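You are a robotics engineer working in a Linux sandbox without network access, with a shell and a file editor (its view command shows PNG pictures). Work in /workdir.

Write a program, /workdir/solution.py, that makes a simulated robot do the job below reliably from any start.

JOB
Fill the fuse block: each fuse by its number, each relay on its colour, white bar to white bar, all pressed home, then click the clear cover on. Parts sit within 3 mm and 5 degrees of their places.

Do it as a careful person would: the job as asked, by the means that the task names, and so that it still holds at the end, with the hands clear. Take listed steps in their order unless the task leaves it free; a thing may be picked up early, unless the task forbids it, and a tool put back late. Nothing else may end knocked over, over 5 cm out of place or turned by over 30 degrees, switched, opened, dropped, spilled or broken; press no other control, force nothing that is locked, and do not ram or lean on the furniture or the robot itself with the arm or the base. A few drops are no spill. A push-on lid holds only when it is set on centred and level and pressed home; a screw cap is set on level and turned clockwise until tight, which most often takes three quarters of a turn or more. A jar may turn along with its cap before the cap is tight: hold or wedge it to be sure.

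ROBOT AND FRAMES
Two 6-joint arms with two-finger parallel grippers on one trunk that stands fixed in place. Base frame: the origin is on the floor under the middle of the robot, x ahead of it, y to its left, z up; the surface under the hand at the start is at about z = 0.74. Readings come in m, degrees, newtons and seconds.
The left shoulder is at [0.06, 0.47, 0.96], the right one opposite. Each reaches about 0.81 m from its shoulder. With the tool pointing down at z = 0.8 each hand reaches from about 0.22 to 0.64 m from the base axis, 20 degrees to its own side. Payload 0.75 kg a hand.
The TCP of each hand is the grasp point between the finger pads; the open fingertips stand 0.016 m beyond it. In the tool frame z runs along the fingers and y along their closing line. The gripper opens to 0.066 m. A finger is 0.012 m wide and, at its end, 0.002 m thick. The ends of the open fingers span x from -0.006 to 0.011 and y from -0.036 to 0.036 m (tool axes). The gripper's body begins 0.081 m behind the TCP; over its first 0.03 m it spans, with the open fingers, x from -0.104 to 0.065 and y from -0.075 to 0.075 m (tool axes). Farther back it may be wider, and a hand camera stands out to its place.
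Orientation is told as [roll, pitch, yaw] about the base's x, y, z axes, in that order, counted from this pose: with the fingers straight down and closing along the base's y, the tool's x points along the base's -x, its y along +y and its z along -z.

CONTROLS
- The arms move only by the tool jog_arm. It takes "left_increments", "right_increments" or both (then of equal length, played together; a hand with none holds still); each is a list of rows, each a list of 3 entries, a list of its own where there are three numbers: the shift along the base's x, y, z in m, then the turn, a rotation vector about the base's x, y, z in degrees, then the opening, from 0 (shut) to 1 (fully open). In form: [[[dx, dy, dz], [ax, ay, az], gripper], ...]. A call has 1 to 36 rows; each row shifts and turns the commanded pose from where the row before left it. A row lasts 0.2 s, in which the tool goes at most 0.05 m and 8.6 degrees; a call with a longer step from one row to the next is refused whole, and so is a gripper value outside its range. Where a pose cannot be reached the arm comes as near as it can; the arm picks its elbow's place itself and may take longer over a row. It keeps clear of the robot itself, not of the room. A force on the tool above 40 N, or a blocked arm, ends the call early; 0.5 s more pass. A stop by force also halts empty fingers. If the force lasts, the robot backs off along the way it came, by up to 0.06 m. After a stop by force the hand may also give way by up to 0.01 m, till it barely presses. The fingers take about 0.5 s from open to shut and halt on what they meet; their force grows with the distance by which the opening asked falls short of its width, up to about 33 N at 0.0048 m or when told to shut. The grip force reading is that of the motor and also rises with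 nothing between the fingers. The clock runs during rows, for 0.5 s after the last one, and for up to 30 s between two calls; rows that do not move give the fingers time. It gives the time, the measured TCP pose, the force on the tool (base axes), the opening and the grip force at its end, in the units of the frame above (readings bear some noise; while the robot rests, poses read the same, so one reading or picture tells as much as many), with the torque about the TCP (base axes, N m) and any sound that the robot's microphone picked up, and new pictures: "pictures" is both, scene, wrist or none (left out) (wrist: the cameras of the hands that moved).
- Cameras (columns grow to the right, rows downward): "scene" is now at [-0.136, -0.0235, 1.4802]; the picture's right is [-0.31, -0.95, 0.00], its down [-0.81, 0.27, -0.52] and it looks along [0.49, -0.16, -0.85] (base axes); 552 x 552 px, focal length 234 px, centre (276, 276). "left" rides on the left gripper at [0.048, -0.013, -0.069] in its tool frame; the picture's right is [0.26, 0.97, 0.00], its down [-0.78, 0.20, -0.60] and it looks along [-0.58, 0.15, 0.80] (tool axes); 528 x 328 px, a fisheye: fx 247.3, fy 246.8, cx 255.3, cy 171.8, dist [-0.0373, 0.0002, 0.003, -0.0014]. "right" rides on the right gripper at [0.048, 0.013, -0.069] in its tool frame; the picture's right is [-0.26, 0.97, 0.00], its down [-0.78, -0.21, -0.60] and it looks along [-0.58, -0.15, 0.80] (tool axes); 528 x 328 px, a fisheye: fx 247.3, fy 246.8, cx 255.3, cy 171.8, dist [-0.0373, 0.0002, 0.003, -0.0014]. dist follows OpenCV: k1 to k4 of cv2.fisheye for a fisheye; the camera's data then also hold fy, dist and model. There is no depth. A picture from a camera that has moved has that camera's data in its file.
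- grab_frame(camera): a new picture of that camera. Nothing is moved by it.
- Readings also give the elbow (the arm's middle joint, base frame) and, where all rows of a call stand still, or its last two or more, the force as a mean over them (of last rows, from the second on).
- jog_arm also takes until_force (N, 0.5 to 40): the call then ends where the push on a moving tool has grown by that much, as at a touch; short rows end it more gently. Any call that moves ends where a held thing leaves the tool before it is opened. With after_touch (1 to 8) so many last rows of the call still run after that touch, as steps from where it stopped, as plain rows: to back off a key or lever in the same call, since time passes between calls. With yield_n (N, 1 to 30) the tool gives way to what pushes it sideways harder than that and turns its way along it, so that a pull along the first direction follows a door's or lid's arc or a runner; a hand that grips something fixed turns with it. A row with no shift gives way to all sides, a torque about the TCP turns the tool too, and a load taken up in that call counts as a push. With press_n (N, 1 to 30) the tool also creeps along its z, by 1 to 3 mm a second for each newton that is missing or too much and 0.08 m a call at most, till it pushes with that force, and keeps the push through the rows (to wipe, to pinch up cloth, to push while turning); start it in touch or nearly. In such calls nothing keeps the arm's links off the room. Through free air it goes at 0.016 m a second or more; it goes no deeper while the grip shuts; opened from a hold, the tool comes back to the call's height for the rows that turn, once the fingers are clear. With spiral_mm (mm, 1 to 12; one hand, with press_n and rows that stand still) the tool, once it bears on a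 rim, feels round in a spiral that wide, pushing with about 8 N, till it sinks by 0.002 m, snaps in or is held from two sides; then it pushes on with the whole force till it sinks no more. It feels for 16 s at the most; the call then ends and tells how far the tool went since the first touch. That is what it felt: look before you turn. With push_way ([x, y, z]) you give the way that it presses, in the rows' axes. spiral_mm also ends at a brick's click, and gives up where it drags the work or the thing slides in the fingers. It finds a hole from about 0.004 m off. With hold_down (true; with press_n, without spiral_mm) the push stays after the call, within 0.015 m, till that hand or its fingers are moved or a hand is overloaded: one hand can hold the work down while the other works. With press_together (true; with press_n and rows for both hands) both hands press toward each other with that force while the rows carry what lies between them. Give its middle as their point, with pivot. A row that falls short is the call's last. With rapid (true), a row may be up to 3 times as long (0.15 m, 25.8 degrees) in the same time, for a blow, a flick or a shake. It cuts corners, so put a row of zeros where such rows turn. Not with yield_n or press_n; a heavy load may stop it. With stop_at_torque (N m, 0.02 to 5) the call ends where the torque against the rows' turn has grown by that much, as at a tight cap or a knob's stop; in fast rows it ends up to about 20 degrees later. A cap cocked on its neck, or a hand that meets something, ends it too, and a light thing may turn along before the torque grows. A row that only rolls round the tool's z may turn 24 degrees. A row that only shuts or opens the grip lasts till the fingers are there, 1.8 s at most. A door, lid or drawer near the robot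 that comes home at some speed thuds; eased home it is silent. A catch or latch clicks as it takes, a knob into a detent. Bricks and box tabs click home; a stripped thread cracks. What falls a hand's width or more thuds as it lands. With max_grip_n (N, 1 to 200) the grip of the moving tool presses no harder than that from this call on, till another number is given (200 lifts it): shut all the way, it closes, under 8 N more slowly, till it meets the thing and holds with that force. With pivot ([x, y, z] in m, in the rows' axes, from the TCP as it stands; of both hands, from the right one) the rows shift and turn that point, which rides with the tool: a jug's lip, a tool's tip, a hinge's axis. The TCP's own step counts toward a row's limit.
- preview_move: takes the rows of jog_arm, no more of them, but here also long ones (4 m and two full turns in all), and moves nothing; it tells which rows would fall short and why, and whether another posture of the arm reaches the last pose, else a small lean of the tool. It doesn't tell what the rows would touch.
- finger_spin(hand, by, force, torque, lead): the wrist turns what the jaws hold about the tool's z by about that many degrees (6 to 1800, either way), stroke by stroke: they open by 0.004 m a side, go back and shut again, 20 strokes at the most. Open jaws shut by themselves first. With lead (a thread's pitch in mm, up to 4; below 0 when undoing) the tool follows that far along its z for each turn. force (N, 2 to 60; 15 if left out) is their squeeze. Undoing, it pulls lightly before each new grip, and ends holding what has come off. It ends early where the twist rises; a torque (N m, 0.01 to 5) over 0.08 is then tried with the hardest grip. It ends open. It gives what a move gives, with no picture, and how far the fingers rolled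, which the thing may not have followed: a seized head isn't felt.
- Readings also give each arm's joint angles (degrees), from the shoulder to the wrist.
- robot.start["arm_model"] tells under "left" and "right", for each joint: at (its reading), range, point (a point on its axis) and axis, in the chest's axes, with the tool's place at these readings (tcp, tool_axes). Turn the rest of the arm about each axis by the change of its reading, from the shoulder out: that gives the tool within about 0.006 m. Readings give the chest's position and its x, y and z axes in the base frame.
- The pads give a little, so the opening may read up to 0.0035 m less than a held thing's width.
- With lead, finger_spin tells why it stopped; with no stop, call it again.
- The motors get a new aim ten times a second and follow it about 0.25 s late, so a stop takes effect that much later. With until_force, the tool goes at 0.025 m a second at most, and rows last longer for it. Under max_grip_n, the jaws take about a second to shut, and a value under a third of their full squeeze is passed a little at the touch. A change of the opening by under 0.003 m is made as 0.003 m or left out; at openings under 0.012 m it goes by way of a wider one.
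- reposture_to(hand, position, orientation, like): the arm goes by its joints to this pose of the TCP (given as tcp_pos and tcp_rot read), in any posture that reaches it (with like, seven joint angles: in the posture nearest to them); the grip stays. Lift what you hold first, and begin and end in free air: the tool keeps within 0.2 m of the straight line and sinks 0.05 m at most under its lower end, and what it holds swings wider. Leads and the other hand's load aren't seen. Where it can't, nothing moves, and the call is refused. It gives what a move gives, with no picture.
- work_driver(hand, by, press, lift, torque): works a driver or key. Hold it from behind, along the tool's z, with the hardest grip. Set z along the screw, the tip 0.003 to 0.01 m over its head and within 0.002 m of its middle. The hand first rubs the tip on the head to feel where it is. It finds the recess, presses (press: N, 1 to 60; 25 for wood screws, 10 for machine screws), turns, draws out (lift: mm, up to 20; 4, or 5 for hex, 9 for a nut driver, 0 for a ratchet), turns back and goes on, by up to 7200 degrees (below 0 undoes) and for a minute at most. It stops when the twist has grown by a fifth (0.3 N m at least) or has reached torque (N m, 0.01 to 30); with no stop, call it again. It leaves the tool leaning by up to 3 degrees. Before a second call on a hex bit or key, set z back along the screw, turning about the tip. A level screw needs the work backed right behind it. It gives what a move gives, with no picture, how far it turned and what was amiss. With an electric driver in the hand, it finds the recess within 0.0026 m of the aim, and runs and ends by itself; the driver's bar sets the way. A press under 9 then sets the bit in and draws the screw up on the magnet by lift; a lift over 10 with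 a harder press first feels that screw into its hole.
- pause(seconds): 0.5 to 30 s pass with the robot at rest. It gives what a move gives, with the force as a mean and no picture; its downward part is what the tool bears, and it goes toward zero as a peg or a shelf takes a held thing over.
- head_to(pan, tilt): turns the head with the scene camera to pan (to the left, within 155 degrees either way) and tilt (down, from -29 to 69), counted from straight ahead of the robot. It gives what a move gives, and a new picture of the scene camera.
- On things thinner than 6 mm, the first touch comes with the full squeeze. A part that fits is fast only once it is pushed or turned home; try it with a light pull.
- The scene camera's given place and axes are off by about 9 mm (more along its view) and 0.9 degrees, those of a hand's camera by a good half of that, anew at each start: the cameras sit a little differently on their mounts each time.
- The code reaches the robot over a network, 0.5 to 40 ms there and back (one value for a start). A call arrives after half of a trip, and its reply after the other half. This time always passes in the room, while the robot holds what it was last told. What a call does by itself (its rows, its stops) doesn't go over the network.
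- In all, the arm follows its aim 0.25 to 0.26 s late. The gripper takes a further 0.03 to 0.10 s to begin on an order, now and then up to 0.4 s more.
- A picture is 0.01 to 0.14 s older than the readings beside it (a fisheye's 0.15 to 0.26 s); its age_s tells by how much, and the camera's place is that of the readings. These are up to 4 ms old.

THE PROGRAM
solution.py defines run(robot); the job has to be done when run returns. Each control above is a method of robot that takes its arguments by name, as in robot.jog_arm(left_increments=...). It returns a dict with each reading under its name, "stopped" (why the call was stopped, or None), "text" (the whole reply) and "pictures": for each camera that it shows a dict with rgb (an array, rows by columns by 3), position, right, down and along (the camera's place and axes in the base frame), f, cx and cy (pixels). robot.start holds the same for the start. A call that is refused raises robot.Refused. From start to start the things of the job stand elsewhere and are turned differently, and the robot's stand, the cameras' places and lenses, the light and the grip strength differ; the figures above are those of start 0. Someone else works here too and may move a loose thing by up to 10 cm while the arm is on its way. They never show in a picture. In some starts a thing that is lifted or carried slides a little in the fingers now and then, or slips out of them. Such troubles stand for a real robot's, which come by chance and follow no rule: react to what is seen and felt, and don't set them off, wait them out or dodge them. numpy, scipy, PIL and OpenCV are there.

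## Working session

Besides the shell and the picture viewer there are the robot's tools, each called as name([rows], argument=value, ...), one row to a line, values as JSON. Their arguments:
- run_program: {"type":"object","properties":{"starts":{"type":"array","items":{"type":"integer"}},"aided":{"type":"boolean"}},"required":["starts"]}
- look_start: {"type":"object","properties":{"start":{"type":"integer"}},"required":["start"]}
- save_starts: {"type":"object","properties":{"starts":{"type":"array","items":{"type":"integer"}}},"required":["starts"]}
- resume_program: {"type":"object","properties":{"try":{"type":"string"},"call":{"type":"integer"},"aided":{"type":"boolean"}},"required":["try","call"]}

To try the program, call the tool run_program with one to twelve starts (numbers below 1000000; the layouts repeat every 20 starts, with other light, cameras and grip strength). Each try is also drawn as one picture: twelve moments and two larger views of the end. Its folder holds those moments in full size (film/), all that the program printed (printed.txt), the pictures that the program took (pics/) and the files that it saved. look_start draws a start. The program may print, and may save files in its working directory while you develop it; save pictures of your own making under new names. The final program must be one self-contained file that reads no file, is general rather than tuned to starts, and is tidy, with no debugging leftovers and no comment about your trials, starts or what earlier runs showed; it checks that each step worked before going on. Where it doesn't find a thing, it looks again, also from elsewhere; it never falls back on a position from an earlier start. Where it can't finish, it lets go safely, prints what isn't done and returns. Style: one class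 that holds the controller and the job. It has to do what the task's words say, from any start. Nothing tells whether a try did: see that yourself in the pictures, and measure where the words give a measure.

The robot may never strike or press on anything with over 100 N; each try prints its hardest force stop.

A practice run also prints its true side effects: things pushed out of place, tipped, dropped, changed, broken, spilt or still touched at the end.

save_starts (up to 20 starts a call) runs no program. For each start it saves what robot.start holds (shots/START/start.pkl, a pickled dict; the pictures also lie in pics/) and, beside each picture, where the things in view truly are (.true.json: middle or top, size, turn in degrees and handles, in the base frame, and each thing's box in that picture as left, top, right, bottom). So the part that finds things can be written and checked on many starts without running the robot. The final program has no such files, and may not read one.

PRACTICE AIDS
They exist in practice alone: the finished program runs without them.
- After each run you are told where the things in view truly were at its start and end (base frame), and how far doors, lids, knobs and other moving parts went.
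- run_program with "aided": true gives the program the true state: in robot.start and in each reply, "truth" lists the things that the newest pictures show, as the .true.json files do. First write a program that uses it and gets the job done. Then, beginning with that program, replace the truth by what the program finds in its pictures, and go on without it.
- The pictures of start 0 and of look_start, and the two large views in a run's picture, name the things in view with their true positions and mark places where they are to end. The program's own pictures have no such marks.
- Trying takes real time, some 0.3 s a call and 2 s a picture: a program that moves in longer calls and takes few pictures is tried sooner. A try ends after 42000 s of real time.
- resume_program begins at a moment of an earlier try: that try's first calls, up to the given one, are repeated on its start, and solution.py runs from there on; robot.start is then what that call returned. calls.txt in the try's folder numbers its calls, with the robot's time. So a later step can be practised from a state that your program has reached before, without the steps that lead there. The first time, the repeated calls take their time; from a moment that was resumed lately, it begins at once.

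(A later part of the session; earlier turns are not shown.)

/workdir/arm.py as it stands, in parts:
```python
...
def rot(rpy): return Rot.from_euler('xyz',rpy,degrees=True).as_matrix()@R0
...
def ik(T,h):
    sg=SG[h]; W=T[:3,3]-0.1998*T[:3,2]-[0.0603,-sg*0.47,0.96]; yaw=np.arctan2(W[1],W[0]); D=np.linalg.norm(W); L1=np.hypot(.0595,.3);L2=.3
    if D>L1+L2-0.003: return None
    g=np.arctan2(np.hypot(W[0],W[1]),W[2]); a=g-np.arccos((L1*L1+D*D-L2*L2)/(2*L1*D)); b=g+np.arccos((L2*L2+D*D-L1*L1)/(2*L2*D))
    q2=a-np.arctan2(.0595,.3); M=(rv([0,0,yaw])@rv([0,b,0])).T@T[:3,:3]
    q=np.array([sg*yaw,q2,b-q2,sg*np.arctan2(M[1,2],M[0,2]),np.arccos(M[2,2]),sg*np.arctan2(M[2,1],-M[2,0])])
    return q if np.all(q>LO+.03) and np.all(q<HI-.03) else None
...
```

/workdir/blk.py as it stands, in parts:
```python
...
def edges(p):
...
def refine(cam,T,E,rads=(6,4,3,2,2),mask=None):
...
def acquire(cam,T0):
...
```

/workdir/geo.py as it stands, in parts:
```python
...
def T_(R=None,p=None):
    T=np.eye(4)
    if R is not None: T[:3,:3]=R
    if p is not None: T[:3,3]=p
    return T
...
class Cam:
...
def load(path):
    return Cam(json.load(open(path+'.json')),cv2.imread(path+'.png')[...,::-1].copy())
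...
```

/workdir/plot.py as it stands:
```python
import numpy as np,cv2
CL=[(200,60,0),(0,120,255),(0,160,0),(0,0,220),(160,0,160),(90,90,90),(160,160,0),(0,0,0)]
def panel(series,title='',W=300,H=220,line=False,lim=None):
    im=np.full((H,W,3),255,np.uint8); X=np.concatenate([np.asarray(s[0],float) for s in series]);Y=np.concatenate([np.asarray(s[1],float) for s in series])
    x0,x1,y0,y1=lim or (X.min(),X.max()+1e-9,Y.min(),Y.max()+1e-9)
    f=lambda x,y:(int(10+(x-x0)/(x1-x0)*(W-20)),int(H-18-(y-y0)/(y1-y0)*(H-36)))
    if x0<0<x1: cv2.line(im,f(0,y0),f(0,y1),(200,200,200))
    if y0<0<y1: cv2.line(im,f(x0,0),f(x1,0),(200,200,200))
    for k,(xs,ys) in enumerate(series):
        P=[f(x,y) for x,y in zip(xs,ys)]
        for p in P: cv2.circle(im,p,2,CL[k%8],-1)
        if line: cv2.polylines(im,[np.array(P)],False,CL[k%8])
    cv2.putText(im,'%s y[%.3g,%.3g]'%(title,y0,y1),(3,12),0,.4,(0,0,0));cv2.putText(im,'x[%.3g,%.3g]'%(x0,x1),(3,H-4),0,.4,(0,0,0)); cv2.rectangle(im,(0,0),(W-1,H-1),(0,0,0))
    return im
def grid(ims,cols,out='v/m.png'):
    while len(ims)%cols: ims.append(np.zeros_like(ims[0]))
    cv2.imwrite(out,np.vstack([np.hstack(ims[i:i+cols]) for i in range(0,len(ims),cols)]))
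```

run_program(starts=[0,5], aided=true)

```text
start 0: the program ran to its end; ended at 107 s after 141 calls; force stops 1, the hardest at 57 N; side effects: none; picture: runs/008_start0/film.png
truly, at the start (base frame, m): fuse block middle [0.336, -0.255, 0.769], turned -89.0 degrees; blue cube relay middle [0.374, 0.004, 0.772], turned -89.0 degrees; grey cube relay middle [0.451, -0.1, 0.754], turned -27.0 degrees; green cube relay middle [0.412, 0.136, 0.754], turned -30.0 degrees; brown cube relay middle [0.375, -0.046, 0.772], turned -179.0 degrees; thirty amp fuse middle [0.258, 0.123, 0.744], turned -95.0 degrees; twenty amp fuse middle [0.28, -0.037, 0.771], turned -89.0 degrees; fifty amp fuse middle [0.281, -0.068, 0.771], turned -89.0 degrees; sixty amp fuse middle [0.25, 0.193, 0.744], turned 113.0 degrees; twenty amp fuse middle [0.282, -0.099, 0.771], turned -89.0 degrees; forty amp fuse middle [0.28, -0.006, 0.771], turned -89.0 degrees; clear fuse cover middle [0.342, -0.503, 0.784], turned -99.0 degrees; sponge middle [0.515, -0.01, 0.756]; blue work board middle [0.332, -0.255, 0.753], turned -89.0 degrees; spliced wire with shrink sleeve middle [0.522, -0.125, 0.743], turned -76.0 degrees; lithium cell middle [0.502, -0.25, 0.749], turned -78.0 degrees
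truly, at the end (base frame, m): fuse block middle [0.336, -0.255, 0.769], turned -89.0 degrees; blue cube relay middle [0.374, 0.004, 0.772], turned -89.0 degrees; grey cube relay middle [0.451, -0.1, 0.754], turned -27.0 degrees; green cube relay middle [0.412, 0.136, 0.754], turned -30.0 degrees; brown cube relay middle [0.375, -0.046, 0.772], turned -179.0 degrees; thirty amp fuse middle [0.258, 0.123, 0.744], turned -95.0 degrees; twenty amp fuse middle [0.28, -0.037, 0.771], turned -89.0 degrees; fifty amp fuse middle [0.281, -0.068, 0.771], turned -89.0 degrees; sixty amp fuse middle [0.25, 0.193, 0.744], turned 113.0 degrees; twenty amp fuse middle [0.282, -0.099, 0.771], turned -89.0 degrees; forty amp fuse middle [0.28, -0.006, 0.771], turned -89.0 degrees; clear fuse cover middle [0.342, -0.503, 0.784], turned -99.0 degrees; blue work board middle [0.332, -0.255, 0.753], turned -89.0 degrees; lithium cell middle [0.502, -0.25, 0.749], turned -78.0 degrees; sponge middle [0.515, -0.01, 0.756]; multimeter knob middle [0.541, -0.35, 0.776], turned to 0.0 degrees (shut 0.0, open 120.0)
truly, parts that move: multimeter knob turns from 0 (shut) to 120 (open) degrees: 0 at the start, 0 to 0 on the way, 0 at the end
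0.046 time: 98.1
left_tcp_pos: [0.3505, 0.0386, 0.9687]
left_tcp_rot: [1.2, 0.9, -0.3]
left_contact_force: [-0.8, -0.3, -0.7]
left_moment: [0.03, 0.01, 0.01]
left_grip_width: 0.066
left_gripper_force: 0.1
left_joint angles: [56.0, 36.2, 0.0, 53.5, 0.1, 91.8, 55.6]
left_elbow: [0.186, 0.283, 1.1668]
right_tcp_pos: [0.2614, -0.2774, 0.769]
right_tcp_rot: [0.2, -0.4, 0.1]
right_contact_force: [-6.5, -5.7, 18.6]
right_moment: [-0.08, 0.05, 0.14]
right_grip_width: 0.0
right_gripper_force: 0.0
right_joint angles: [43.7, 15.3, 0.0, 136.8, -0.1, 27.5, 43.7]
right_elbow: [0.159, -0.3761, 1.234]
right joints allow a turn about the tool's z of: [130.0, -220.0]
chest position: [0.0001, 0.0001, 0.96]
chest axes: [[1.0, 0.0, 0.0003], [0.0, 1.0, -0.0001], [-0.0003, 0.0001, 1.0]]
head pan, tilt: [-18.3, 58.6]
stops so far: 1, the hardest at 57 N
stopped in row 1 (right hand): the force on the tool passed its limit at 57 N (the readings are from after the stop); the commanded pose is now the measured one

start 5: the program ran to its end; ended at 107 s after 140 calls; force stops 1, the hardest at 41 N; side effects: none; picture: runs/008_start5/film.png
truly, at the start (base frame, m): fuse block middle [0.349, -0.31, 0.769], turned -90.0 degrees; blue cube relay middle [0.411, 0.043, 0.763], turned 90.0 degrees; grey cube relay middle [0.461, -0.166, 0.754], turned 115.0 degrees; green cube relay middle [0.437, 0.085, 0.754], turned -53.0 degrees; brown cube relay middle [0.391, -0.102, 0.772], turned -180.0 degrees; thirty amp fuse middle [0.296, -0.029, 0.771], turned -90.0 degrees; twenty amp fuse middle [0.296, -0.091, 0.771], turned -90.0 degrees; fifty amp fuse middle [0.297, -0.122, 0.771], turned -90.0 degrees; sixty amp fuse middle [0.317, 0.078, 0.744], turned 137.0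 degrees; twenty amp fuse middle [0.297, -0.153, 0.771], turned -90.0 degrees; forty amp fuse middle [0.296, -0.06, 0.771], turned -90.0 degrees; clear fuse cover middle [0.346, -0.547, 0.784], turned -90.0 degrees; sponge middle [0.515, -0.06, 0.756]; blue work board middle [0.345, -0.31, 0.753], turned -90.0 degrees; multimeter knob middle [0.541, -0.4, 0.776], turned to 0.0 degrees (shut 0.0, open 120.0); spliced wire with shrink sleeve middle [0.522, -0.175, 0.743], turned -76.0 degrees
truly, at the end (base frame, m): fuse block middle [0.349, -0.31, 0.769], turned -90.0 degrees; blue cube relay middle [0.411, 0.043, 0.763], turned 90.0 degrees; grey cube relay middle [0.461, -0.166, 0.754], turned 115.0 degrees; green cube relay middle [0.437, 0.085, 0.754], turned -53.0 degrees; brown cube relay middle [0.391, -0.102, 0.772], turned -180.0 degrees; thirty amp fuse middle [0.296, -0.029, 0.771], turned -90.0 degrees; twenty amp fuse middle [0.297, -0.091, 0.771], turned -90.0 degrees; fifty amp fuse middle [0.297, -0.122, 0.771], turned -90.0 degrees; sixty amp fuse middle [0.317, 0.078, 0.744], turned 137.0 degrees; twenty amp fuse middle [0.297, -0.153, 0.771], turned -90.0 degrees; forty amp fuse middle [0.296, -0.06, 0.771], turned -90.0 degrees; clear fuse cover middle [0.346, -0.547, 0.784], turned -90.0 degrees; blue work board middle [0.345, -0.31, 0.753], turned -90.0 degrees; lithium cell middle [0.502, -0.3, 0.749], turned -78.0 degrees; sponge middle [0.515, -0.06, 0.756]; multimeter knob middle [0.541, -0.4, 0.776], turned to 0.0 degrees (shut 0.0, open 120.0)
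truly, parts that move: multimeter knob turns from 0 (shut) to 120 (open) degrees: 0 at the start, 0 to 0 on the way, 0 at the end
0.044 time: 98.0
left_tcp_pos: [0.3512, 0.0126, 0.9666]
left_tcp_rot: [1.2, 0.7, -0.4]
left_contact_force: [-0.5, 0.4, 0.0]
left_moment: [0.03, -0.01, -0.01]
left_grip_width: 0.066
left_gripper_force: 0.0
left_joint angles: [57.5, 43.0, 0.0, 41.8, 0.0, 96.6, 57.0]
left_elbow: [0.1931, 0.2611, 1.139]
right_tcp_pos: [0.2749, -0.3305, 0.769]
right_tcp_rot: [0.0, -0.8, 0.0]
right_contact_force: [0.3, -1.5, 1.8]
right_moment: [-0.03, 0.08, 0.07]
right_grip_width: 0.0
right_gripper_force: 0.0
right_joint angles: [33.3, 12.8, 0.0, 141.7, -1.0, 24.9, 34.2]
right_elbow: [0.1641, -0.402, 1.239]
right joints allow a turn about the tool's z of: [140.0, -210.0]
chest position: [0.0001, -0.0, 0.96]
chest axes: [[1.0, 0.0, 0.0], [0.0, 1.0, 0.0], [0.0, 0.0, 1.0]]
head pan, tilt: [-22.8, 64.2]
stops so far: 1, the hardest at 41 N
stopped in row 1 (right hand): the force on the tool passed its limit at 41 N (the readings are from after the stop); the commanded pose is now the measured one
```

```bash
cd /workdir; cat > an1.py <<'E'
from arm import *
from plot import *
import pickle
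np.set_printoptions(suppress=True,linewidth=170)
ims=[]
for s in (0,5):
    o=pickle.load(open(f'runs/008_start{s}/log.pkl','rb')); h='right'
    Q={k:(np.degrees([ik(T,h) for T,r in v]),np.degrees([ik(T_(rot(r[h+'_tcp_rot']),r[h+'_tcp_pos']),h) for T,r in v])) for k,v in o.items()}
    ims+=[panel([(Q[k][0][:,j],Q[k][1][:,j]) for k in('tri',)],f'J{j+1}',230,200,True) for j in range(6)]
    c,m=Q['rand']; ims+=[panel([((c[1:]-m[:-1])[:,j],(c-m)[1:,j])],f'J{j+1} err vs push',230,200) for j in range(6)]
    print(np.round(Q['creep'][1]-Q['tri'][1][-1],2)[[0,2,5]])
    if s==0: print(o['tri'][3][1][h+'_tcp_pos'],o['tri'][3][1][h+'_joint angles'])
    for k in('press','after'):
      for (T,r),c,m in list(zip(o[k],*Q[k]))[(8 if k=='press' else 0):(99 if k=='press' else 6)]: print(k,np.round(T[:3,3]*1000,1),np.round(np.array(r[h+'_tcp_pos'])*1000,1),r[h+'_contact_force'],np.round(c-m,2))
grid(ims,6)
E
python3 an1.py
```

```text
[[ 0.03  0.03 -0.07  0.    0.04  0.03]
 [ 0.07  0.06 -0.16  0.    0.1   0.07]
 [ 0.06  0.08 -0.24  0.1   0.1  -0.  ]]
[0.3267, -0.2498, 0.8622] [39.4, 9.6, 0.0, 118.2, 0.4, 52.2, 39.4]
press [ 261. -275.  784.] [ 262.4 -275.7  789.7] [1.7, 0.9, 4.1] [ 0.36  1.43 -0.45 -0.17 -0.05  0.31]
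press [ 261. -275.  782.] [ 262.4 -275.8  787.3] [2.1, 0.1, 4.5] [ 0.38  1.36 -0.49 -0.17  0.05  0.43]
press [ 261. -275.  780.] [ 262.6 -275.9  785.9] [2.7, -0.4, 4.1] [ 0.42  1.47 -0.47 -0.17 -0.08  0.48]
press [ 261. -275.  778.] [ 262.7 -275.6  784.1] [2.0, 0.7, 3.8] [ 0.44  1.5  -0.46 -0.32 -0.05  0.63]
press [ 261. -275.  776.] [ 262.1 -276.1  782.6] [2.0, 1.5, 4.2] [ 0.43  1.7  -0.63 -0.32 -0.08  0.62]
press [ 261. -275.  774.] [ 262.2 -275.7  780.1] [2.1, 1.0, 3.9] [ 0.34  1.53 -0.52 -0.18 -0.09  0.39]
press [ 261. -275.  772.] [ 262.1 -276.1  777.3] [3.1, 0.0, 4.0] [ 0.38  1.41 -0.62 -0.18  0.12  0.45]
press [ 261. -275.  770.] [ 262.2 -275.9  775.3] [1.8, -0.1, 3.6] [ 0.37  1.39 -0.58 -0.19  0.11  0.43]
press [ 261. -275.  768.] [ 262.3 -275.8  773.4] [2.1, -0.1, 3.7] [ 0.37  1.39 -0.56 -0.19  0.08  0.43]
press [ 261. -275.  766.] [ 261.7 -276.3  771.8] [1.9, 0.0, 3.8] [ 0.35  1.56 -0.73 -0.19  0.09  0.43]
press [ 261. -275.  764.] [ 261.6 -276.4  770.7] [2.2, -0.4, 4.2] [ 0.35  1.76 -0.76 -0.19 -0.08  0.43]
press [ 261. -275.  762.] [ 261.1 -276.6  769. ] [-0.9, -2.1, 10.2] [ 0.31  1.82 -0.77 -0.18 -0.27  0.28]
press [ 261. -275.  760.] [ 261.2 -276.6  769. ] [-1.5, -2.0, 18.6] [ 0.33  2.22 -0.75 -0.19 -0.69  0.39]
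press [ 261. -275.  758.] [ 261.3 -276.6  768.9] [-3.0, -4.6, 28.0] [ 0.34  2.6  -0.74 -0.19 -1.09  0.41]
press [ 261. -275.  756.] [ 261.3 -276.6  768.8] [-3.3, -6.7, 35.8] [ 0.29  3.02 -0.8  -0.03 -1.37  0.22]
press [ 261. -275.  754.] [ 261.4 -277.4  769. ] [-6.5, -5.7, 18.6] [ 0.32  3.37 -0.6   0.29 -2.35  0.16]
after [ 261. -275.  754.] [ 261.3 -277.3  769.2] [1.9, 0.6, 4.9] [ 0.34  3.44 -0.65  0.13 -2.3   0.22]
after [ 261. -275.  754.] [ 261.3 -277.2  769.2] [1.2, 1.3, 4.7] [ 0.32  3.43 -0.63  0.13 -2.3   0.21]
after [ 261. -275.  754.] [ 261.3 -277.2  769.2] [1.6, 1.4, 4.1] [ 0.32  3.43 -0.63  0.13 -2.3   0.21]
after [ 261. -275.  758.] [ 260.7 -277.9  770.7] [2.0, 2.6, -6.9] [ 0.39  2.93 -0.64 -0.01 -2.    0.2 ]
after [ 261. -275.  762.] [ 260.4 -278.1  773.6] [1.7, 1.3, -5.9] [ 0.38  2.74 -0.69 -0.01 -1.76  0.19]
after [ 261. -275.  766.] [ 259.7 -278.7  777.6] [1.2, 1.1, -6.3] [ 0.41  2.75 -0.69 -0.15 -1.99  0.34]
[[ 0.16  0.07 -0.13  0.    0.06  0.16]
 [ 0.17  0.05 -0.14  0.02 -0.04  0.07]
 [ 0.19  0.12 -0.3   0.02  0.04  0.09]]
press [ 274. -330.  784.] [ 274.3 -329.1  788.6] [2.0, 0.8, 4.0] [-0.37  1.15 -0.21  0.62 -0.31 -1.11]
press [ 274. -330.  782.] [ 274.3 -328.9  786.6] [1.4, 2.1, 3.7] [-0.41  1.14 -0.19  0.63 -0.31 -1.16]
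press [ 274. -330.  780.] [ 274.7 -328.9  784.6] [1.5, 2.0, 4.5] [-0.29  1.13 -0.17  0.47 -0.26 -0.9 ]
press [ 274. -330.  778.] [ 274.7 -328.8  782.6] [0.3, 1.0, 4.4] [-0.38  1.1  -0.13  0.65 -0.34 -1.15]
press [ 274. -330.  776.] [ 274.6 -328.9  780.5] [1.3, 1.8, 3.2] [-0.37  1.1  -0.17  0.66 -0.3  -1.15]
press [ 274. -330.  774.] [ 274.7 -328.8  778.7] [1.2, 1.5, 3.8] [-0.38  1.13 -0.14  0.67 -0.35 -1.07]
press [ 274. -330.  772.] [ 274.6 -329.1  776.2] [2.0, 0.9, 4.4] [-0.31  1.11 -0.31  0.62 -0.02 -0.96]
press [ 274. -330.  770.] [ 274.5 -329.2  774.4] [0.6, 1.5, 3.2] [-0.33  1.11 -0.24  0.69 -0.23 -1.04]
press [ 274. -330.  768.] [ 274.5 -329.2  772.7] [1.1, 1.7, 3.7] [-0.33  1.18 -0.25  0.7  -0.3  -1.05]
press [ 274. -330.  766.] [ 274.5 -329.1  770.1] [0.8, 2.2, 3.4] [-0.34  1.04 -0.25  0.72 -0.16 -1.09]
press [ 274. -330.  764.] [ 274.6 -329.   768.9] [1.1, 1.4, 7.3] [-0.35  1.21 -0.22  0.72 -0.35 -1.1 ]
press [ 274. -330.  762.] [ 274.7 -329.   768.8] [-1.2, -0.7, 18.2] [-0.38  1.65 -0.26  0.86 -0.67 -1.16]
press [ 274. -330.  760.] [ 274.8 -329.1  768.7] [-1.5, -3.0, 29.0] [-0.35  2.08 -0.25  0.86 -1.1  -1.12]
press [ 274. -330.  758.] [ 274.8 -329.1  768.7] [-6.2, -4.0, 37.1] [-0.28  2.55 -0.3   0.66 -1.47 -0.88]
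press [ 274. -330.  756.] [ 274.9 -330.5  769. ] [0.3, -1.5, 1.8] [-0.14  3.1  -0.36  1.05 -2.07 -1.09]
after [ 274. -330.  756.] [ 274.9 -330.5  769. ] [-0.7, -1.7, 1.0] [-0.14  3.1  -0.36  1.05 -2.07 -1.09]
after [ 274. -330.  756.] [ 274.9 -330.5  769. ] [-0.2, -1.8, 0.8] [-0.14  3.1  -0.36  1.05 -2.07 -1.09]
after [ 274. -330.  756.] [ 274.9 -330.4  769. ] [-0.4, -1.5, 0.8] [-0.16  3.09 -0.35  1.05 -2.08 -1.1 ]
after [ 274. -330.  760.] [ 273.4 -331.6  769.1] [1.1, 0.5, -6.4] [-0.1   2.2  -0.32  0.97 -1.8  -0.97]
after [ 274. -330.  764.] [ 272.9 -331.7  773.3] [2.4, -0.3, -6.1] [-0.19  2.32 -0.44  1.06 -1.71 -1.14]
after [ 274. -330.  768.] [ 272.8 -332.1  777.9] [0.5, 0.1, -5.7] [-0.15  2.42 -0.37  1.08 -2.03 -1.1 ]
```

View /workdir/v/m.png

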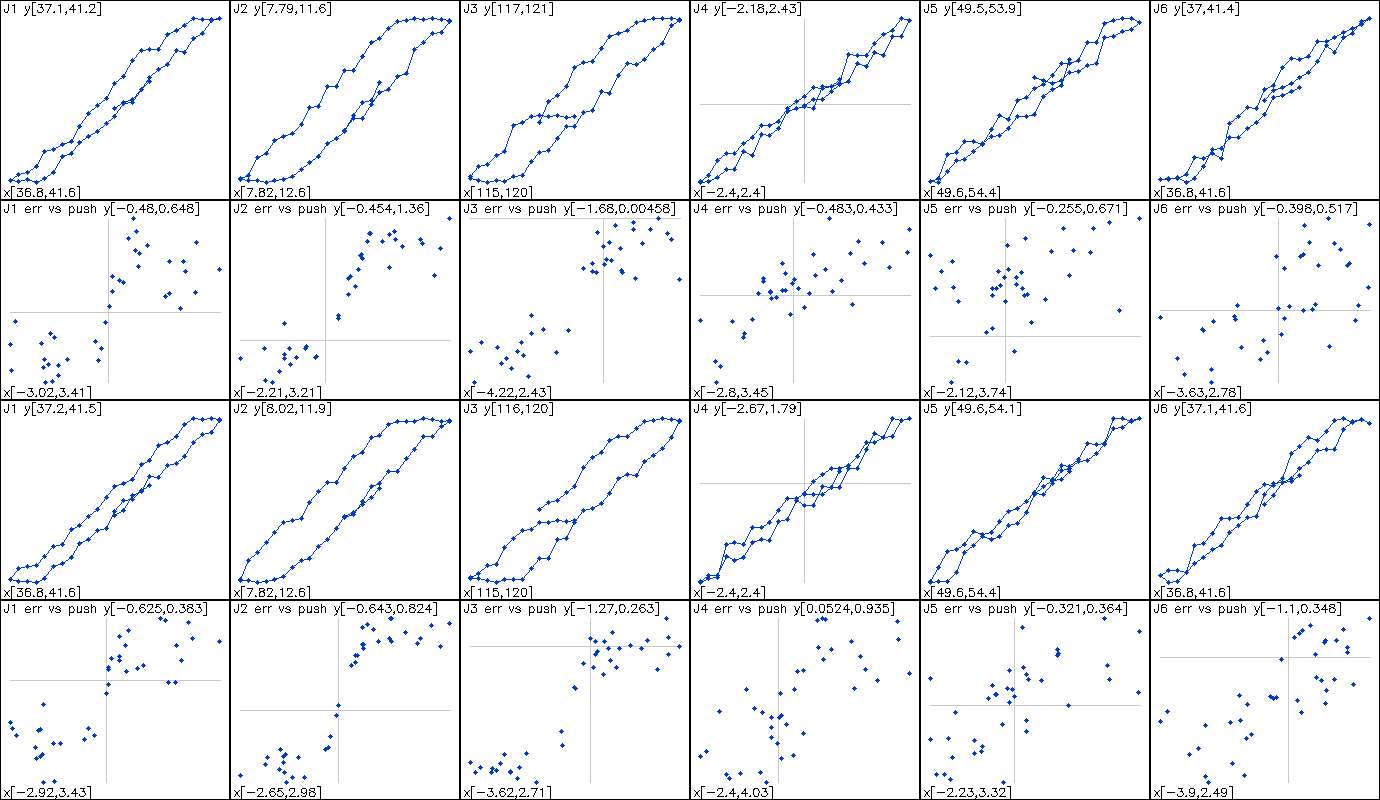

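```bash
cd /workdir
cat > core.py <<'E'
import numpy as np, cv2
from types import SimpleNamespace as Record
from scipy.spatial.transform import Rotation
MM=1e-3; DEG=np.pi/180
X,Y,Z=np.eye(3)
def pose(R=None,p=None):
    T=np.eye(4)
    if R is not None: T[:3,:3]=R
    if p is not None: T[:3,3]=p
    return T
def shift(p): return pose(None,p)
def spin(v): return cv2.Rodrigues(np.asarray(v,float))[0]
def turn(v): return pose(spin(v))
def inverse(T): return pose(T[:3,:3].T,-T[:3,:3].T@T[:3,3])
def carry(T,P): return np.asarray(P)@T[:3,:3].T+T[:3,3]
def rotvec(R): return Rotation.from_matrix(R).as_rotvec()
def twist(v): return pose(spin(v[3:]),v[:3])
def untwist(T): return np.r_[T[:3,3],rotvec(T[:3,:3])]
def unit(v): return v/(np.linalg.norm(v,axis=-1,keepdims=True)+1e-12)
def adjoint(T):
    R=T[:3,:3]; return np.block([[R,np.cross(T[:3,3],R.T).T],[np.zeros((3,3)),R]])
def upright(R):
    u,_,v=np.linalg.svd(R); return u@v
def attitude(roll,pitch,yaw): return Rotation.from_euler('xyz',[roll,pitch,yaw],degrees=True).as_matrix()@np.diag([-1.,1,-1])
SIDE={'right':1,'left':-1}
JOINT_POINTS=np.array([[0,0,0],[0,0,0],[.0595,0,.3],[.0595,0,.5],[.0595,0,.6],[.0595,0,.7]])
JOINT_LOW=np.array([-175,-104,2,-175,-105,-175])*DEG; JOINT_HIGH=np.array([175,70,178,175,126,175])*DEG
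def shoulder(hand): return np.array([.0603,-.47*SIDE[hand],.96])
def chain(hand,q):
    s=SIDE[hand]; T=shift(shoulder(hand)); screws=[]
    for axis,point,angle in zip((s*Z,Y,Y,s*Z,Y,s*Z),JOINT_POINTS,q):
        a,p=T[:3,:3]@axis,carry(T,point); screws.append((p[1]*a[2]-p[2]*a[1],p[2]*a[0]-p[0]*a[2],p[0]*a[1]-p[1]*a[0],*a))
        R=spin(axis*angle); T=T@pose(R,point-R@point)
    return T@shift([.0595,0,.7998]),np.array(screws).T
def forward(hand,q): return chain(hand,q)[0]
def joints(hand,T,margin=0.):
    s=SIDE[hand]; W=T[:3,3]-.1998*T[:3,2]-shoulder(hand); D=np.linalg.norm(W); a,b=np.hypot(.0595,.3),.3
    if D>a+b-.001-margin*.15: return None
    yaw=np.arctan2(W[1],W[0]); g=np.arctan2(np.hypot(W[0],W[1]),W[2])
    q2=g-np.arccos((a*a+D*D-b*b)/(2*a*D))-np.arctan2(.0595,.3); fore=g+np.arccos((b*b+D*D-a*a)/(2*b*D))
    M=(spin(Z*yaw)@spin(Y*fore)).T@T[:3,:3]
    q=np.array([s*yaw,q2,fore-q2,s*np.arctan2(M[1,2],M[0,2]),np.arccos(M[2,2]),s*np.arctan2(M[2,1],-M[2,0])])
    return q if np.all(q>JOINT_LOW+margin) and np.all(q<JOINT_HIGH-margin) else None
def mount(hand):
    s=SIDE[hand]
    return pose(upright(np.array([[-.2565*s,.9666,0],[-.776,-.206*s,-.597],[-.5765,-.153*s,.8027]]).T),[.0477,.0128*s,-.069])
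def project(view,P):
    if view.dist is None: return P[...,:2]/np.maximum(P[...,2:],1e-6)*view.focal+view.centre
    r=np.hypot(P[...,0],P[...,1])+1e-12; t=np.arctan2(r,P[...,2])
    return P[...,:2]*(t*np.polyval([*view.dist[::-1],1],t*t)/r)[...,None]*view.focal+view.centre
def rays(view,uv):
    m=(np.asarray(uv,float)-view.centre)/view.focal; r=np.hypot(m[...,0],m[...,1])+1e-12; t=np.arctan(r)
    if view.dist is not None:
        for _ in range(8): t=r/np.polyval([*view.dist[::-1],1],t*t)
    return np.concatenate([m*(np.sin(t)/r)[...,None],np.cos(t)[...,None]],-1)
def sample(im,uv):
    uv=uv.astype(np.float32); return cv2.remap(im,uv[...,0],uv[...,1],cv2.INTER_LINEAR)
def make_view(reply,name):
    d=reply['pictures'][name]; T=pose(upright(np.array([d['right'],d['down'],d['along']],float).T),d['position'])
    v=Record(hand=name,rgb=d['rgb'],log=np.log(d['rgb'].astype(np.float32)+15),focal=np.array([d['f'],d.get('fy',d['f'])]),centre=np.array([d['cx'],d['cy']]),dist=d['dist'] if d.get('model')=='fisheye' else None,told=T)
    if name in SIDE: v.q=joints(name,T@inverse(mount(name))); v.width=reply[name+'_grip_width']
    return v
import blk
BP=dict(blk.PAR); BP.update({'sdx': 5.8, 'sw': 2.36, 'sl': 30.22, 'sly': 8.12, 'slL': 9.65, 'slW': 2.35, 'ry': 22.68, 'fo': 19.66, 'fi': 14.37, 'bw': 11.81, 'by': -16.72, 'bh': 5.0, 'p1': 8.33, 'p2': 8.6, 'p2y': 0.14, 'p3': -7.89, 'pL': 8.07, 'pW': 2.2, 'rp': 45.03, 'ftop': 19.5, 'fbot': -14.36, 'fiy': 14.63})
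BE=blk.edges(BP)
class Base:
    def __init__(s,robot):
        s.robot=robot; s.reply=robot.start; s.aim={h:s.told(h) for h in SIDE}; s.grip={h:1. for h in SIDE}
        s.slack={h:np.array([[-.3,-.5,-.6,-.15,-.15,-.2],[.3,.5,.6,.15,.15,.2]])*DEG for h in SIDE}
        s.offset={h:np.zeros(6) for h in SIDE}; s.mount={h:mount(h) for h in SIDE}; s.log=[]
    def told(s,h): return pose(attitude(*s.reply[h+'_tcp_rot']),s.reply[h+'_tcp_pos'])
    def angles(s,h): return joints(h,s.told(h))
    def tool(s,h,q=None): return forward(h,(s.angles(h) if q is None else q)+s.offset[h])
    def eye(s,v): return s.tool(v.hand,v.q)@s.mount[v.hand]
    def force(s,h): return np.array(s.reply[h+'_contact_force'])
    def home(s,h,T):
        rpy=Rotation.from_matrix(T[:3,:3]@np.diag([-1.,1,-1])).as_euler('xyz',degrees=True)
        s.reply=s.robot.reposture_to(hand=h,position=T[:3,3].tolist(),orientation=rpy.tolist()); s.aim[h]=T
    def send(s,h,aims,still=0,**kw):
        rows=[]
        for T in aims:
            d=np.r_[T[:3,3]-s.aim[h][:3,3],rotvec(T[:3,:3]@s.aim[h][:3,:3].T)/DEG]; n=int(max(np.linalg.norm(d[:3])/.049,np.linalg.norm(d[3:])/8.5))+1
            rows+=[[(d[:3]/n).tolist(),(d[3:]/n).tolist(),s.grip[h]]]*n; s.aim[h]=T
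        rows+=[[[0,0,0],[0,0,0],s.grip[h]]]*still; pic=kw.pop('pictures',None)
        while rows:
            now,rows=rows[:36],rows[36:]
            s.reply=s.robot.jog_arm(**{h+'_increments':now},**kw,**({'pictures':pic} if pic and not rows else {}))
            if s.reply['stopped'] or 'press_n' in kw: s.aim[h]=s.told(h); break
        if s.reply['stopped']: print('STOP',s.reply['stopped'])
        return not s.reply['stopped']
    def lead(s,h,way):
        lo,hi=s.slack[h]; return (lo+hi)/2+(hi-lo)/2*np.clip(way/(.02*DEG),-1,1)
    def travel(s,h,T,**kw):
        qa,qb=joints(h,s.aim[h]),joints(h,T)-s.offset[h]; qb=qb+s.lead(h,qb-s.angles(h)); n=int(np.abs(qb-qa).max()/(6*DEG))+1
        return s.send(h,[forward(h,qa+(qb-qa)*k/n) for k in range(1,n+1)],**kw)
    def glide(s,h,T,step=.01,start=None,**kw):
        A=s.tool(h) if start is None else start; d=np.r_[T[:3,3]-A[:3,3],rotvec(T[:3,:3]@A[:3,:3].T)]; n=int(max(np.linalg.norm(d[:3])/step,np.linalg.norm(d[3:])/(6*DEG)))+1
        Q=[joints(h,pose(spin(d[3:]*k/n)@A[:3,:3],A[:3,3]+d[:3]*k/n))-s.offset[h] for k in range(n+1)]
        return s.send(h,[forward(h,b+s.lead(h,b-a)) for a,b in zip(Q,Q[1:])],**kw)
    def settle(s,h,T,tol=.0005,tries=6,**kw):
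        goal=joints(h,T)-s.offset[h]
        for k in range(tries):
            q=s.angles(h); err=untwist(inverse(T)@s.tool(h))
            if np.linalg.norm(err[:3])<tol and np.linalg.norm(err[3:])<.7*DEG: break
            e=goal-q; act=np.abs(e)>np.array([.04,.04,.04,.15,.12,.25])*DEG; up=(e>0).astype(int); j=np.arange(6)
            aim=np.where(act,goal+s.slack[h][up,j],joints(h,s.aim[h]))
            s.send(h,[forward(h,aim)],**kw)
            s.slack[h][up,j]+=act*np.clip(.5*(goal-s.angles(h)),-.1*DEG,.1*DEG)
        return k,np.round(untwist(inverse(T)@s.tool(h))[:3]*1000,1)
    def look(s,h):
        s.reply=s.robot.grab_frame(camera=h); return make_view(s.reply,h)
    def fingers(s,h,width,**kw):
        s.grip[h]=min(1.,width/.066); return s.send(h,[],still=kw.pop('still',1),**kw)
    def fit_block(s,v,B,acquire=False):
        import geo
        cam=geo.Cam(dict(right=X,down=Y,along=Z,position=[0,0,0],f=v.focal[0],fy=v.focal[1],cx=v.centre[0],cy=v.centre[1],dist=v.dist,model='fisheye',rgb=v.rgb))
        T=inverse(s.eye(v))@B
        if acquire: T=blk.acquire(cam,T)
        T,(m,n,ok,r)=blk.refine(cam,T,BE,rads=(6,4,3,2,2) if acquire else (4,3,2,2)); return T,(np.abs(r)<.7).sum()
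    def calibrate(s,B0):
        from scipy.optimize import least_squares
        h='right'; O=[]
        for dx,dy,yaw,pitch,dist in[(0,0,0,15,.22),(0.02,.03,0,0,.16),(0,-.03,60,30,.16),(0,0,-60,20,.18),(0,0,140,10,.18),(0,0,90,-15,.18),(0,0,0,35,.14)]:
            R=attitude(0,pitch,yaw); M=mount(h); p=B0[:3,3]+[dx,dy,0]-R@(M[:3,3]+M[:3,2]*dist); p[2]=max(p[2],.85)
            if joints(h,pose(R,p),.05) is None: continue
            s.travel(h,pose(R,p),still=2,pictures='wrist'); v=make_view(s.reply,h); T,g=s.fit_block(v,B0,True); O.append((v.q,T))
        S=np.array([1000]*3+[57.3*3]*3); cp=lambda x,q: forward(h,q+x[:6])@mount(h)@twist(x[6:12]); Bf=lambda x: B0@pose(spin([0,0,x[14]]),[x[12],x[13],0])
        f=least_squares(lambda x:np.r_[np.concatenate([untwist(inverse(Bf(x))@cp(x,q)@T)*S for q,T in O]),x*[10,10,10,10,10,10,80,80,80,40,40,40,2000,2000,60]],np.zeros(15)); x=f.x
        s.offset[h]=x[:6]; s.mount[h]=mount(h)@twist(x[6:12]); s.block=Bf(x)
        print('cal',len(O),np.round(np.std(f.fun[:-15]),2),np.round(x[:6]/DEG,1),np.round(x[6:9]/MM,1),np.round(x[9:12]/DEG,2))
E
cat > solution.py <<'E'
import sys,pickle; sys.path.insert(0,'/workdir')
from core import *
np.set_printoptions(suppress=True,linewidth=170,precision=1)
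def run(robot):
    s=Base(robot); h='right'; TR={}
    for t in robot.start['truth']: TR.setdefault(t['name'],t)
    s.home('left',pose(attitude(0,0,0),[.3,.25,.95])); s.home(h,pose(attitude(0,0,0),[.33,-.25,.95]))
    print('aim err',(s.aim[h][:3,3]-s.told(h)[:3,3])*1000)
    b=TR['fuse block']; s.calibrate(pose(spin(Z*b['yaw']*DEG),np.array(b['centre'])+[0,0,.017])@shift([0,.007,0]))
    f=TR['fifty amp fuse']; c=np.array(f['centre']); R=attitude(0,0,f['yaw']+180); V=[]
    T=pose(R,[c[0],c[1],.788-.014+.0157]); s.grip[h]=.045/.066
    s.travel(h,shift([0,0,.06])@T); s.glide(h,shift([0,0,.02])@T); print(s.settle(h,shift([0,0,.02])@T)); V.append(s.look(h))
    s.glide(h,T,.005); print(untwist(inverse(T)@s.tool(h))[:3]*1000,s.settle(h,T)); V.append(s.look(h))
    s.fingers(h,0); print(s.reply[h+'_grip_width'],s.reply[h+'_gripper_force']); V.append(s.look(h))
    s.glide(h,shift([0,0,.05])@T,.005,still=2); V.append(s.look(h)); print(s.reply[h+'_grip_width'],s.force(h))
    P=s.block@shift([-.015,-.019,0]); U=pose(attitude(0,0,np.arctan2(P[1,0],P[0,0])/DEG+180),P[:3,3]+[0,0,.034-.014+.0157])
    s.travel(h,shift([0,0,.04])@U); s.glide(h,shift([0,0,.004])@U); print(s.settle(h,shift([0,0,.004])@U)); V.append(s.look(h))
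    pickle.dump((s.aim,s.grip,s.slack,s.offset,s.mount,s.block,V,U),open('state.pkl','wb'))
    for k in range(3,-22,-1):
        s.glide(h,shift([0,0,k*MM])@U,start=shift([0,0,(k+1)*MM])@U,step=.002)
        print(k,(s.tool(h)[:3,3]-U[:3,3])*1000,s.force(h),[l for l in s.reply['text'].split('\n') if 'sound' in l or 'click' in l])
        if s.force(h)[2]>30 or s.reply['stopped']: break
    V.append(s.look(h))
    s.fingers(h,.04); s.glide(h,shift([0,0,.04])@U,still=2); V.append(s.look(h))
    pickle.dump(V,open('views.pkl','wb'))
E
```

```text
(no output)
```

run_program(starts=[0], aided=true)

```text
start 0: the program crashed; ended at 39 s after 18 calls; force stops 0; side effects: none; picture: runs/009_start0/film.png
truly, at the start (base frame, m): fuse block middle [0.336, -0.255, 0.769], turned -89.0 degrees; blue cube relay middle [0.374, 0.004, 0.772], turned -89.0 degrees; grey cube relay middle [0.451, -0.1, 0.754], turned -27.0 degrees; green cube relay middle [0.412, 0.136, 0.754], turned -30.0 degrees; brown cube relay middle [0.375, -0.046, 0.772], turned -179.0 degrees; thirty amp fuse middle [0.258, 0.123, 0.744], turned -95.0 degrees; twenty amp fuse middle [0.28, -0.037, 0.771], turned -89.0 degrees; fifty amp fuse middle [0.281, -0.068, 0.771], turned -89.0 degrees; sixty amp fuse middle [0.25, 0.193, 0.744], turned 113.0 degrees; twenty amp fuse middle [0.282, -0.099, 0.771], turned -89.0 degrees; forty amp fuse middle [0.28, -0.006, 0.771], turned -89.0 degrees; clear fuse cover middle [0.342, -0.503, 0.784], turned -99.0 degrees; sponge middle [0.515, -0.01, 0.756]; blue work board middle [0.332, -0.255, 0.753], turned -89.0 degrees; spliced wire with shrink sleeve middle [0.522, -0.125, 0.743], turned -76.0 degrees; lithium cell middle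 [0.502, -0.25, 0.749], turned -78.0 degrees
truly, at the end (base frame, m): fuse block middle [0.336, -0.255, 0.769], turned -89.0 degrees; blue cube relay middle [0.374, 0.004, 0.772], turned -89.0 degrees; grey cube relay middle [0.451, -0.1, 0.754], turned -27.0 degrees; green cube relay middle [0.412, 0.136, 0.754], turned -30.0 degrees; brown cube relay middle [0.375, -0.046, 0.772], turned -179.0 degrees; thirty amp fuse middle [0.258, 0.123, 0.744], turned -95.0 degrees; twenty amp fuse middle [0.28, -0.037, 0.771], turned -89.0 degrees; fifty amp fuse middle [0.281, -0.068, 0.771], turned -89.0 degrees; sixty amp fuse middle [0.25, 0.193, 0.744], turned 113.0 degrees; twenty amp fuse middle [0.282, -0.099, 0.771], turned -89.0 degrees; forty amp fuse middle [0.28, -0.006, 0.771], turned -89.0 degrees; clear fuse cover middle [0.342, -0.503, 0.784], turned -99.0 degrees; blue work board middle [0.332, -0.255, 0.753], turned -89.0 degrees; sponge middle [0.515, -0.01, 0.756]; spliced wire with shrink sleeve middle [0.522, -0.125, 0.743], turned -76.0 degrees; lithium cell middle [0.502, -0.25, 0.749], turned -78.0 degrees
truly, parts that move: multimeter knob turns from 0 (shut) to 120 (open) degrees: 0 at the start, 0 to 0 on the way, 0 at the end
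aim err [-0.6  1.2  1.1]
cal 7 0.42 [ 0.   0.6 -1.3 -0.7  2.1 -0.1] [ 0.   1.2 -0.7] [0.2 0.1 0.1]
(5, array([3.3, 1.4, 8.1]))
Traceback (most recent call last):
  File "solution.py", line 12, in run
    s.travel(h,shift([0,0,.06])@T); s.glide(h,shift([0,0,.02])@T); print(s.settle(h,shift([0,0,.02])@T)); V.append(s.look(h))
                                                                                                                   ~~~~~~^^^
  File "/workdir/core.py", line 111, in look
    s.reply=s.robot.grab_frame(camera=h); return make_view(s.reply,h)
                                                 ~~~~~~~~~^^^^^^^^^^^
  File "/workdir/core.py", line 61, in make_view
    if name in SIDE: v.q=joints(name,T@inverse(mount(name))); v.width=reply[name+'_grip_width']
                                                                      ~~~~~^^^^^^^^^^^^^^^^^^^^
KeyError: 'right_grip_width'
```

```bash
cd /workdir; cut -c1-330 runs/009_start0/calls.txt | tail -12; ls runs/009_start0
```

```text
7 20.6 s jog_arm
8 24.1 s jog_arm
9 29.0 s jog_arm
10 33.7 s jog_arm
11 34.9 s jog_arm
12 35.7 s jog_arm
13 36.4 s jog_arm
14 37.1 s jog_arm
15 37.8 s jog_arm
16 38.5 s jog_arm
17 39.2 s jog_arm
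18 39.2 s grab_frame
calls.txt
film
film.png
pics
printed.txt
solution.py
```

```bash
cd /workdir; cat > dev.py <<'E'
import pickle,numpy as np
np.set_printoptions(suppress=True,linewidth=170,precision=1)
PLAIN=('time','left_','right_','left joints','right joints','chest','head pan','stops so far')
class Spy:
    """Wraps the robot: logs every call and prints unusual lines of the reply."""
    def __init__(s,robot,quiet=False): s._r=robot; s.start=robot.start; s.Refused=robot.Refused; s.n=0; s.f=open('calls.pkl','wb'); s.quiet=quiet; pickle.dump(('start',{},robot.start),s.f)
    def __getattr__(s,name):
        def call(**kw):
            r=getattr(s._r,name)(**kw); s.n+=1; pickle.dump((name,kw,r),s.f); s.f.flush()
            odd=[l for l in r.get('text','').split('\n') if l.strip() and not l.startswith(PLAIN) and 'picture' not in l[:40]]
            if odd and not s.quiet and name!='grab_frame': print('  [%d]'%s.n,' | '.join(odd)[:330])
            return r
        return call
def calls(run):
    f=open(f'/workdir/runs/{run}/calls.pkl','rb'); out=[]
    while True:
        try: out.append(pickle.load(f))
        except EOFError: return out
E
sed -i "s/s.reply=s.robot.grab_frame(camera=h); return make_view(s.reply,h)/return make_view({**s.reply,**s.robot.grab_frame(camera=h)},h)/" core.py
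sed -i "s/^from core import \*/from core import *\nfrom dev import Spy/; s/s=Base(robot)/s=Base(Spy(robot))/" solution.py
```

```text
(no output)
```

run_program(starts=[0], aided=true)

```text
start 0: the program ran to its end; ended at 69 s after 57 calls; force stops 0; side effects: none; picture: runs/010_start0/film.png
truly, at the start (base frame, m): fuse block middle [0.336, -0.255, 0.769], turned -89.0 degrees; blue cube relay middle [0.374, 0.004, 0.772], turned -89.0 degrees; grey cube relay middle [0.451, -0.1, 0.754], turned -27.0 degrees; green cube relay middle [0.412, 0.136, 0.754], turned -30.0 degrees; brown cube relay middle [0.375, -0.046, 0.772], turned -179.0 degrees; thirty amp fuse middle [0.258, 0.123, 0.744], turned -95.0 degrees; twenty amp fuse middle [0.28, -0.037, 0.771], turned -89.0 degrees; fifty amp fuse middle [0.281, -0.068, 0.771], turned -89.0 degrees; sixty amp fuse middle [0.25, 0.193, 0.744], turned 113.0 degrees; twenty amp fuse middle [0.282, -0.099, 0.771], turned -89.0 degrees; forty amp fuse middle [0.28, -0.006, 0.771], turned -89.0 degrees; clear fuse cover middle [0.342, -0.503, 0.784], turned -99.0 degrees; sponge middle [0.515, -0.01, 0.756]; blue work board middle [0.332, -0.255, 0.753], turned -89.0 degrees; spliced wire with shrink sleeve middle [0.522, -0.125, 0.743], turned -76.0 degrees; lithium cell middle [0.502, -0.25, 0.749], turned -78.0 degrees
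truly, at the end (base frame, m): fuse block middle [0.336, -0.255, 0.769], turned -89.0 degrees; blue cube relay middle [0.374, 0.004, 0.772], turned -89.0 degrees; grey cube relay middle [0.451, -0.1, 0.754], turned -27.0 degrees; green cube relay middle [0.412, 0.136, 0.754], turned -30.0 degrees; brown cube relay middle [0.375, -0.046, 0.772], turned -179.0 degrees; thirty amp fuse middle [0.258, 0.123, 0.744], turned -95.0 degrees; twenty amp fuse middle [0.28, -0.037, 0.771], turned -89.0 degrees; fifty amp fuse middle [0.325, -0.25, 0.79], turned -91.0 degrees; sixty amp fuse middle [0.25, 0.193, 0.744], turned 113.0 degrees; twenty amp fuse middle [0.282, -0.099, 0.771], turned -89.0 degrees; forty amp fuse middle [0.28, -0.006, 0.771], turned -89.0 degrees; clear fuse cover middle [0.342, -0.503, 0.784], turned -99.0 degrees; blue work board middle [0.332, -0.255, 0.753], turned -89.0 degrees; lithium cell middle [0.502, -0.25, 0.749], turned -78.0 degrees; multimeter knob middle [0.541, -0.35, 0.776], turned to 0.0 degrees (shut 0.0, open 120.0); lithium cell middle [0.555, -0.218, 0.749], turned 8.0 degrees
truly, parts that move: multimeter knob turns from 0 (shut) to 120 (open) degrees: 0 at the start, 0 to 0 on the way, 0 at the end
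aim err [-0.5  1.6  0.8]
cal 7 0.37 [-0.   0.7 -1.2 -0.6  2.  -0.1] [-0.   1.2 -0.8] [0.2 0.1 0.1]
(5, array([1. , 0.2, 6. ]))
[6.  3.1 6.2] (5, array([4.3, 2.3, 3.8]))
0.0275 33.2
0.0275 [ 0.6  1.8 -5.4]
(5, array([1.6, 1.5, 0.5]))
3 [-2.3 -2.5  0.1] [1.4 1.3 2.3] []
2 [-2.5 -2.6 -2.6] [-0.5 -0.3  3.6] []
1 [-2.2 -2.4 -3.3] [-0.3  0.5  5.8] []
0 [-2.2 -2.4 -3.3] [ 0.6 -0.4  7.7] []
-1 [-2.1 -2.3 -3.4] [-0.1 -0.4 11.7] []
-2 [-1.8 -2.  -3.4] [ 1.  -0.1 13. ] []
-3 [-1.5 -1.9 -3.5] [-0.8 -0.6 15.5] []
-4 [-1.3 -1.7 -3.6] [-2.1 -2.9 17. ] []
-5 [-1.1 -1.5 -3.6] [-2.7 -3.1 18.5] []
-6 [-1.  -1.5 -3.6] [-3.  -3.4 18.8] []
-7 [-1.1 -1.6 -3.6] [-4.3 -4.3 19.3] []
-8 [-0.9 -1.5 -3.7] [-4.1 -4.4 23. ] []
-9 [-0.9 -1.4 -3.7] [-2.8 -3.9 28.4] []
-10 [-0.8 -1.4 -3.7] [-5.1 -5.1 30.9] []
```

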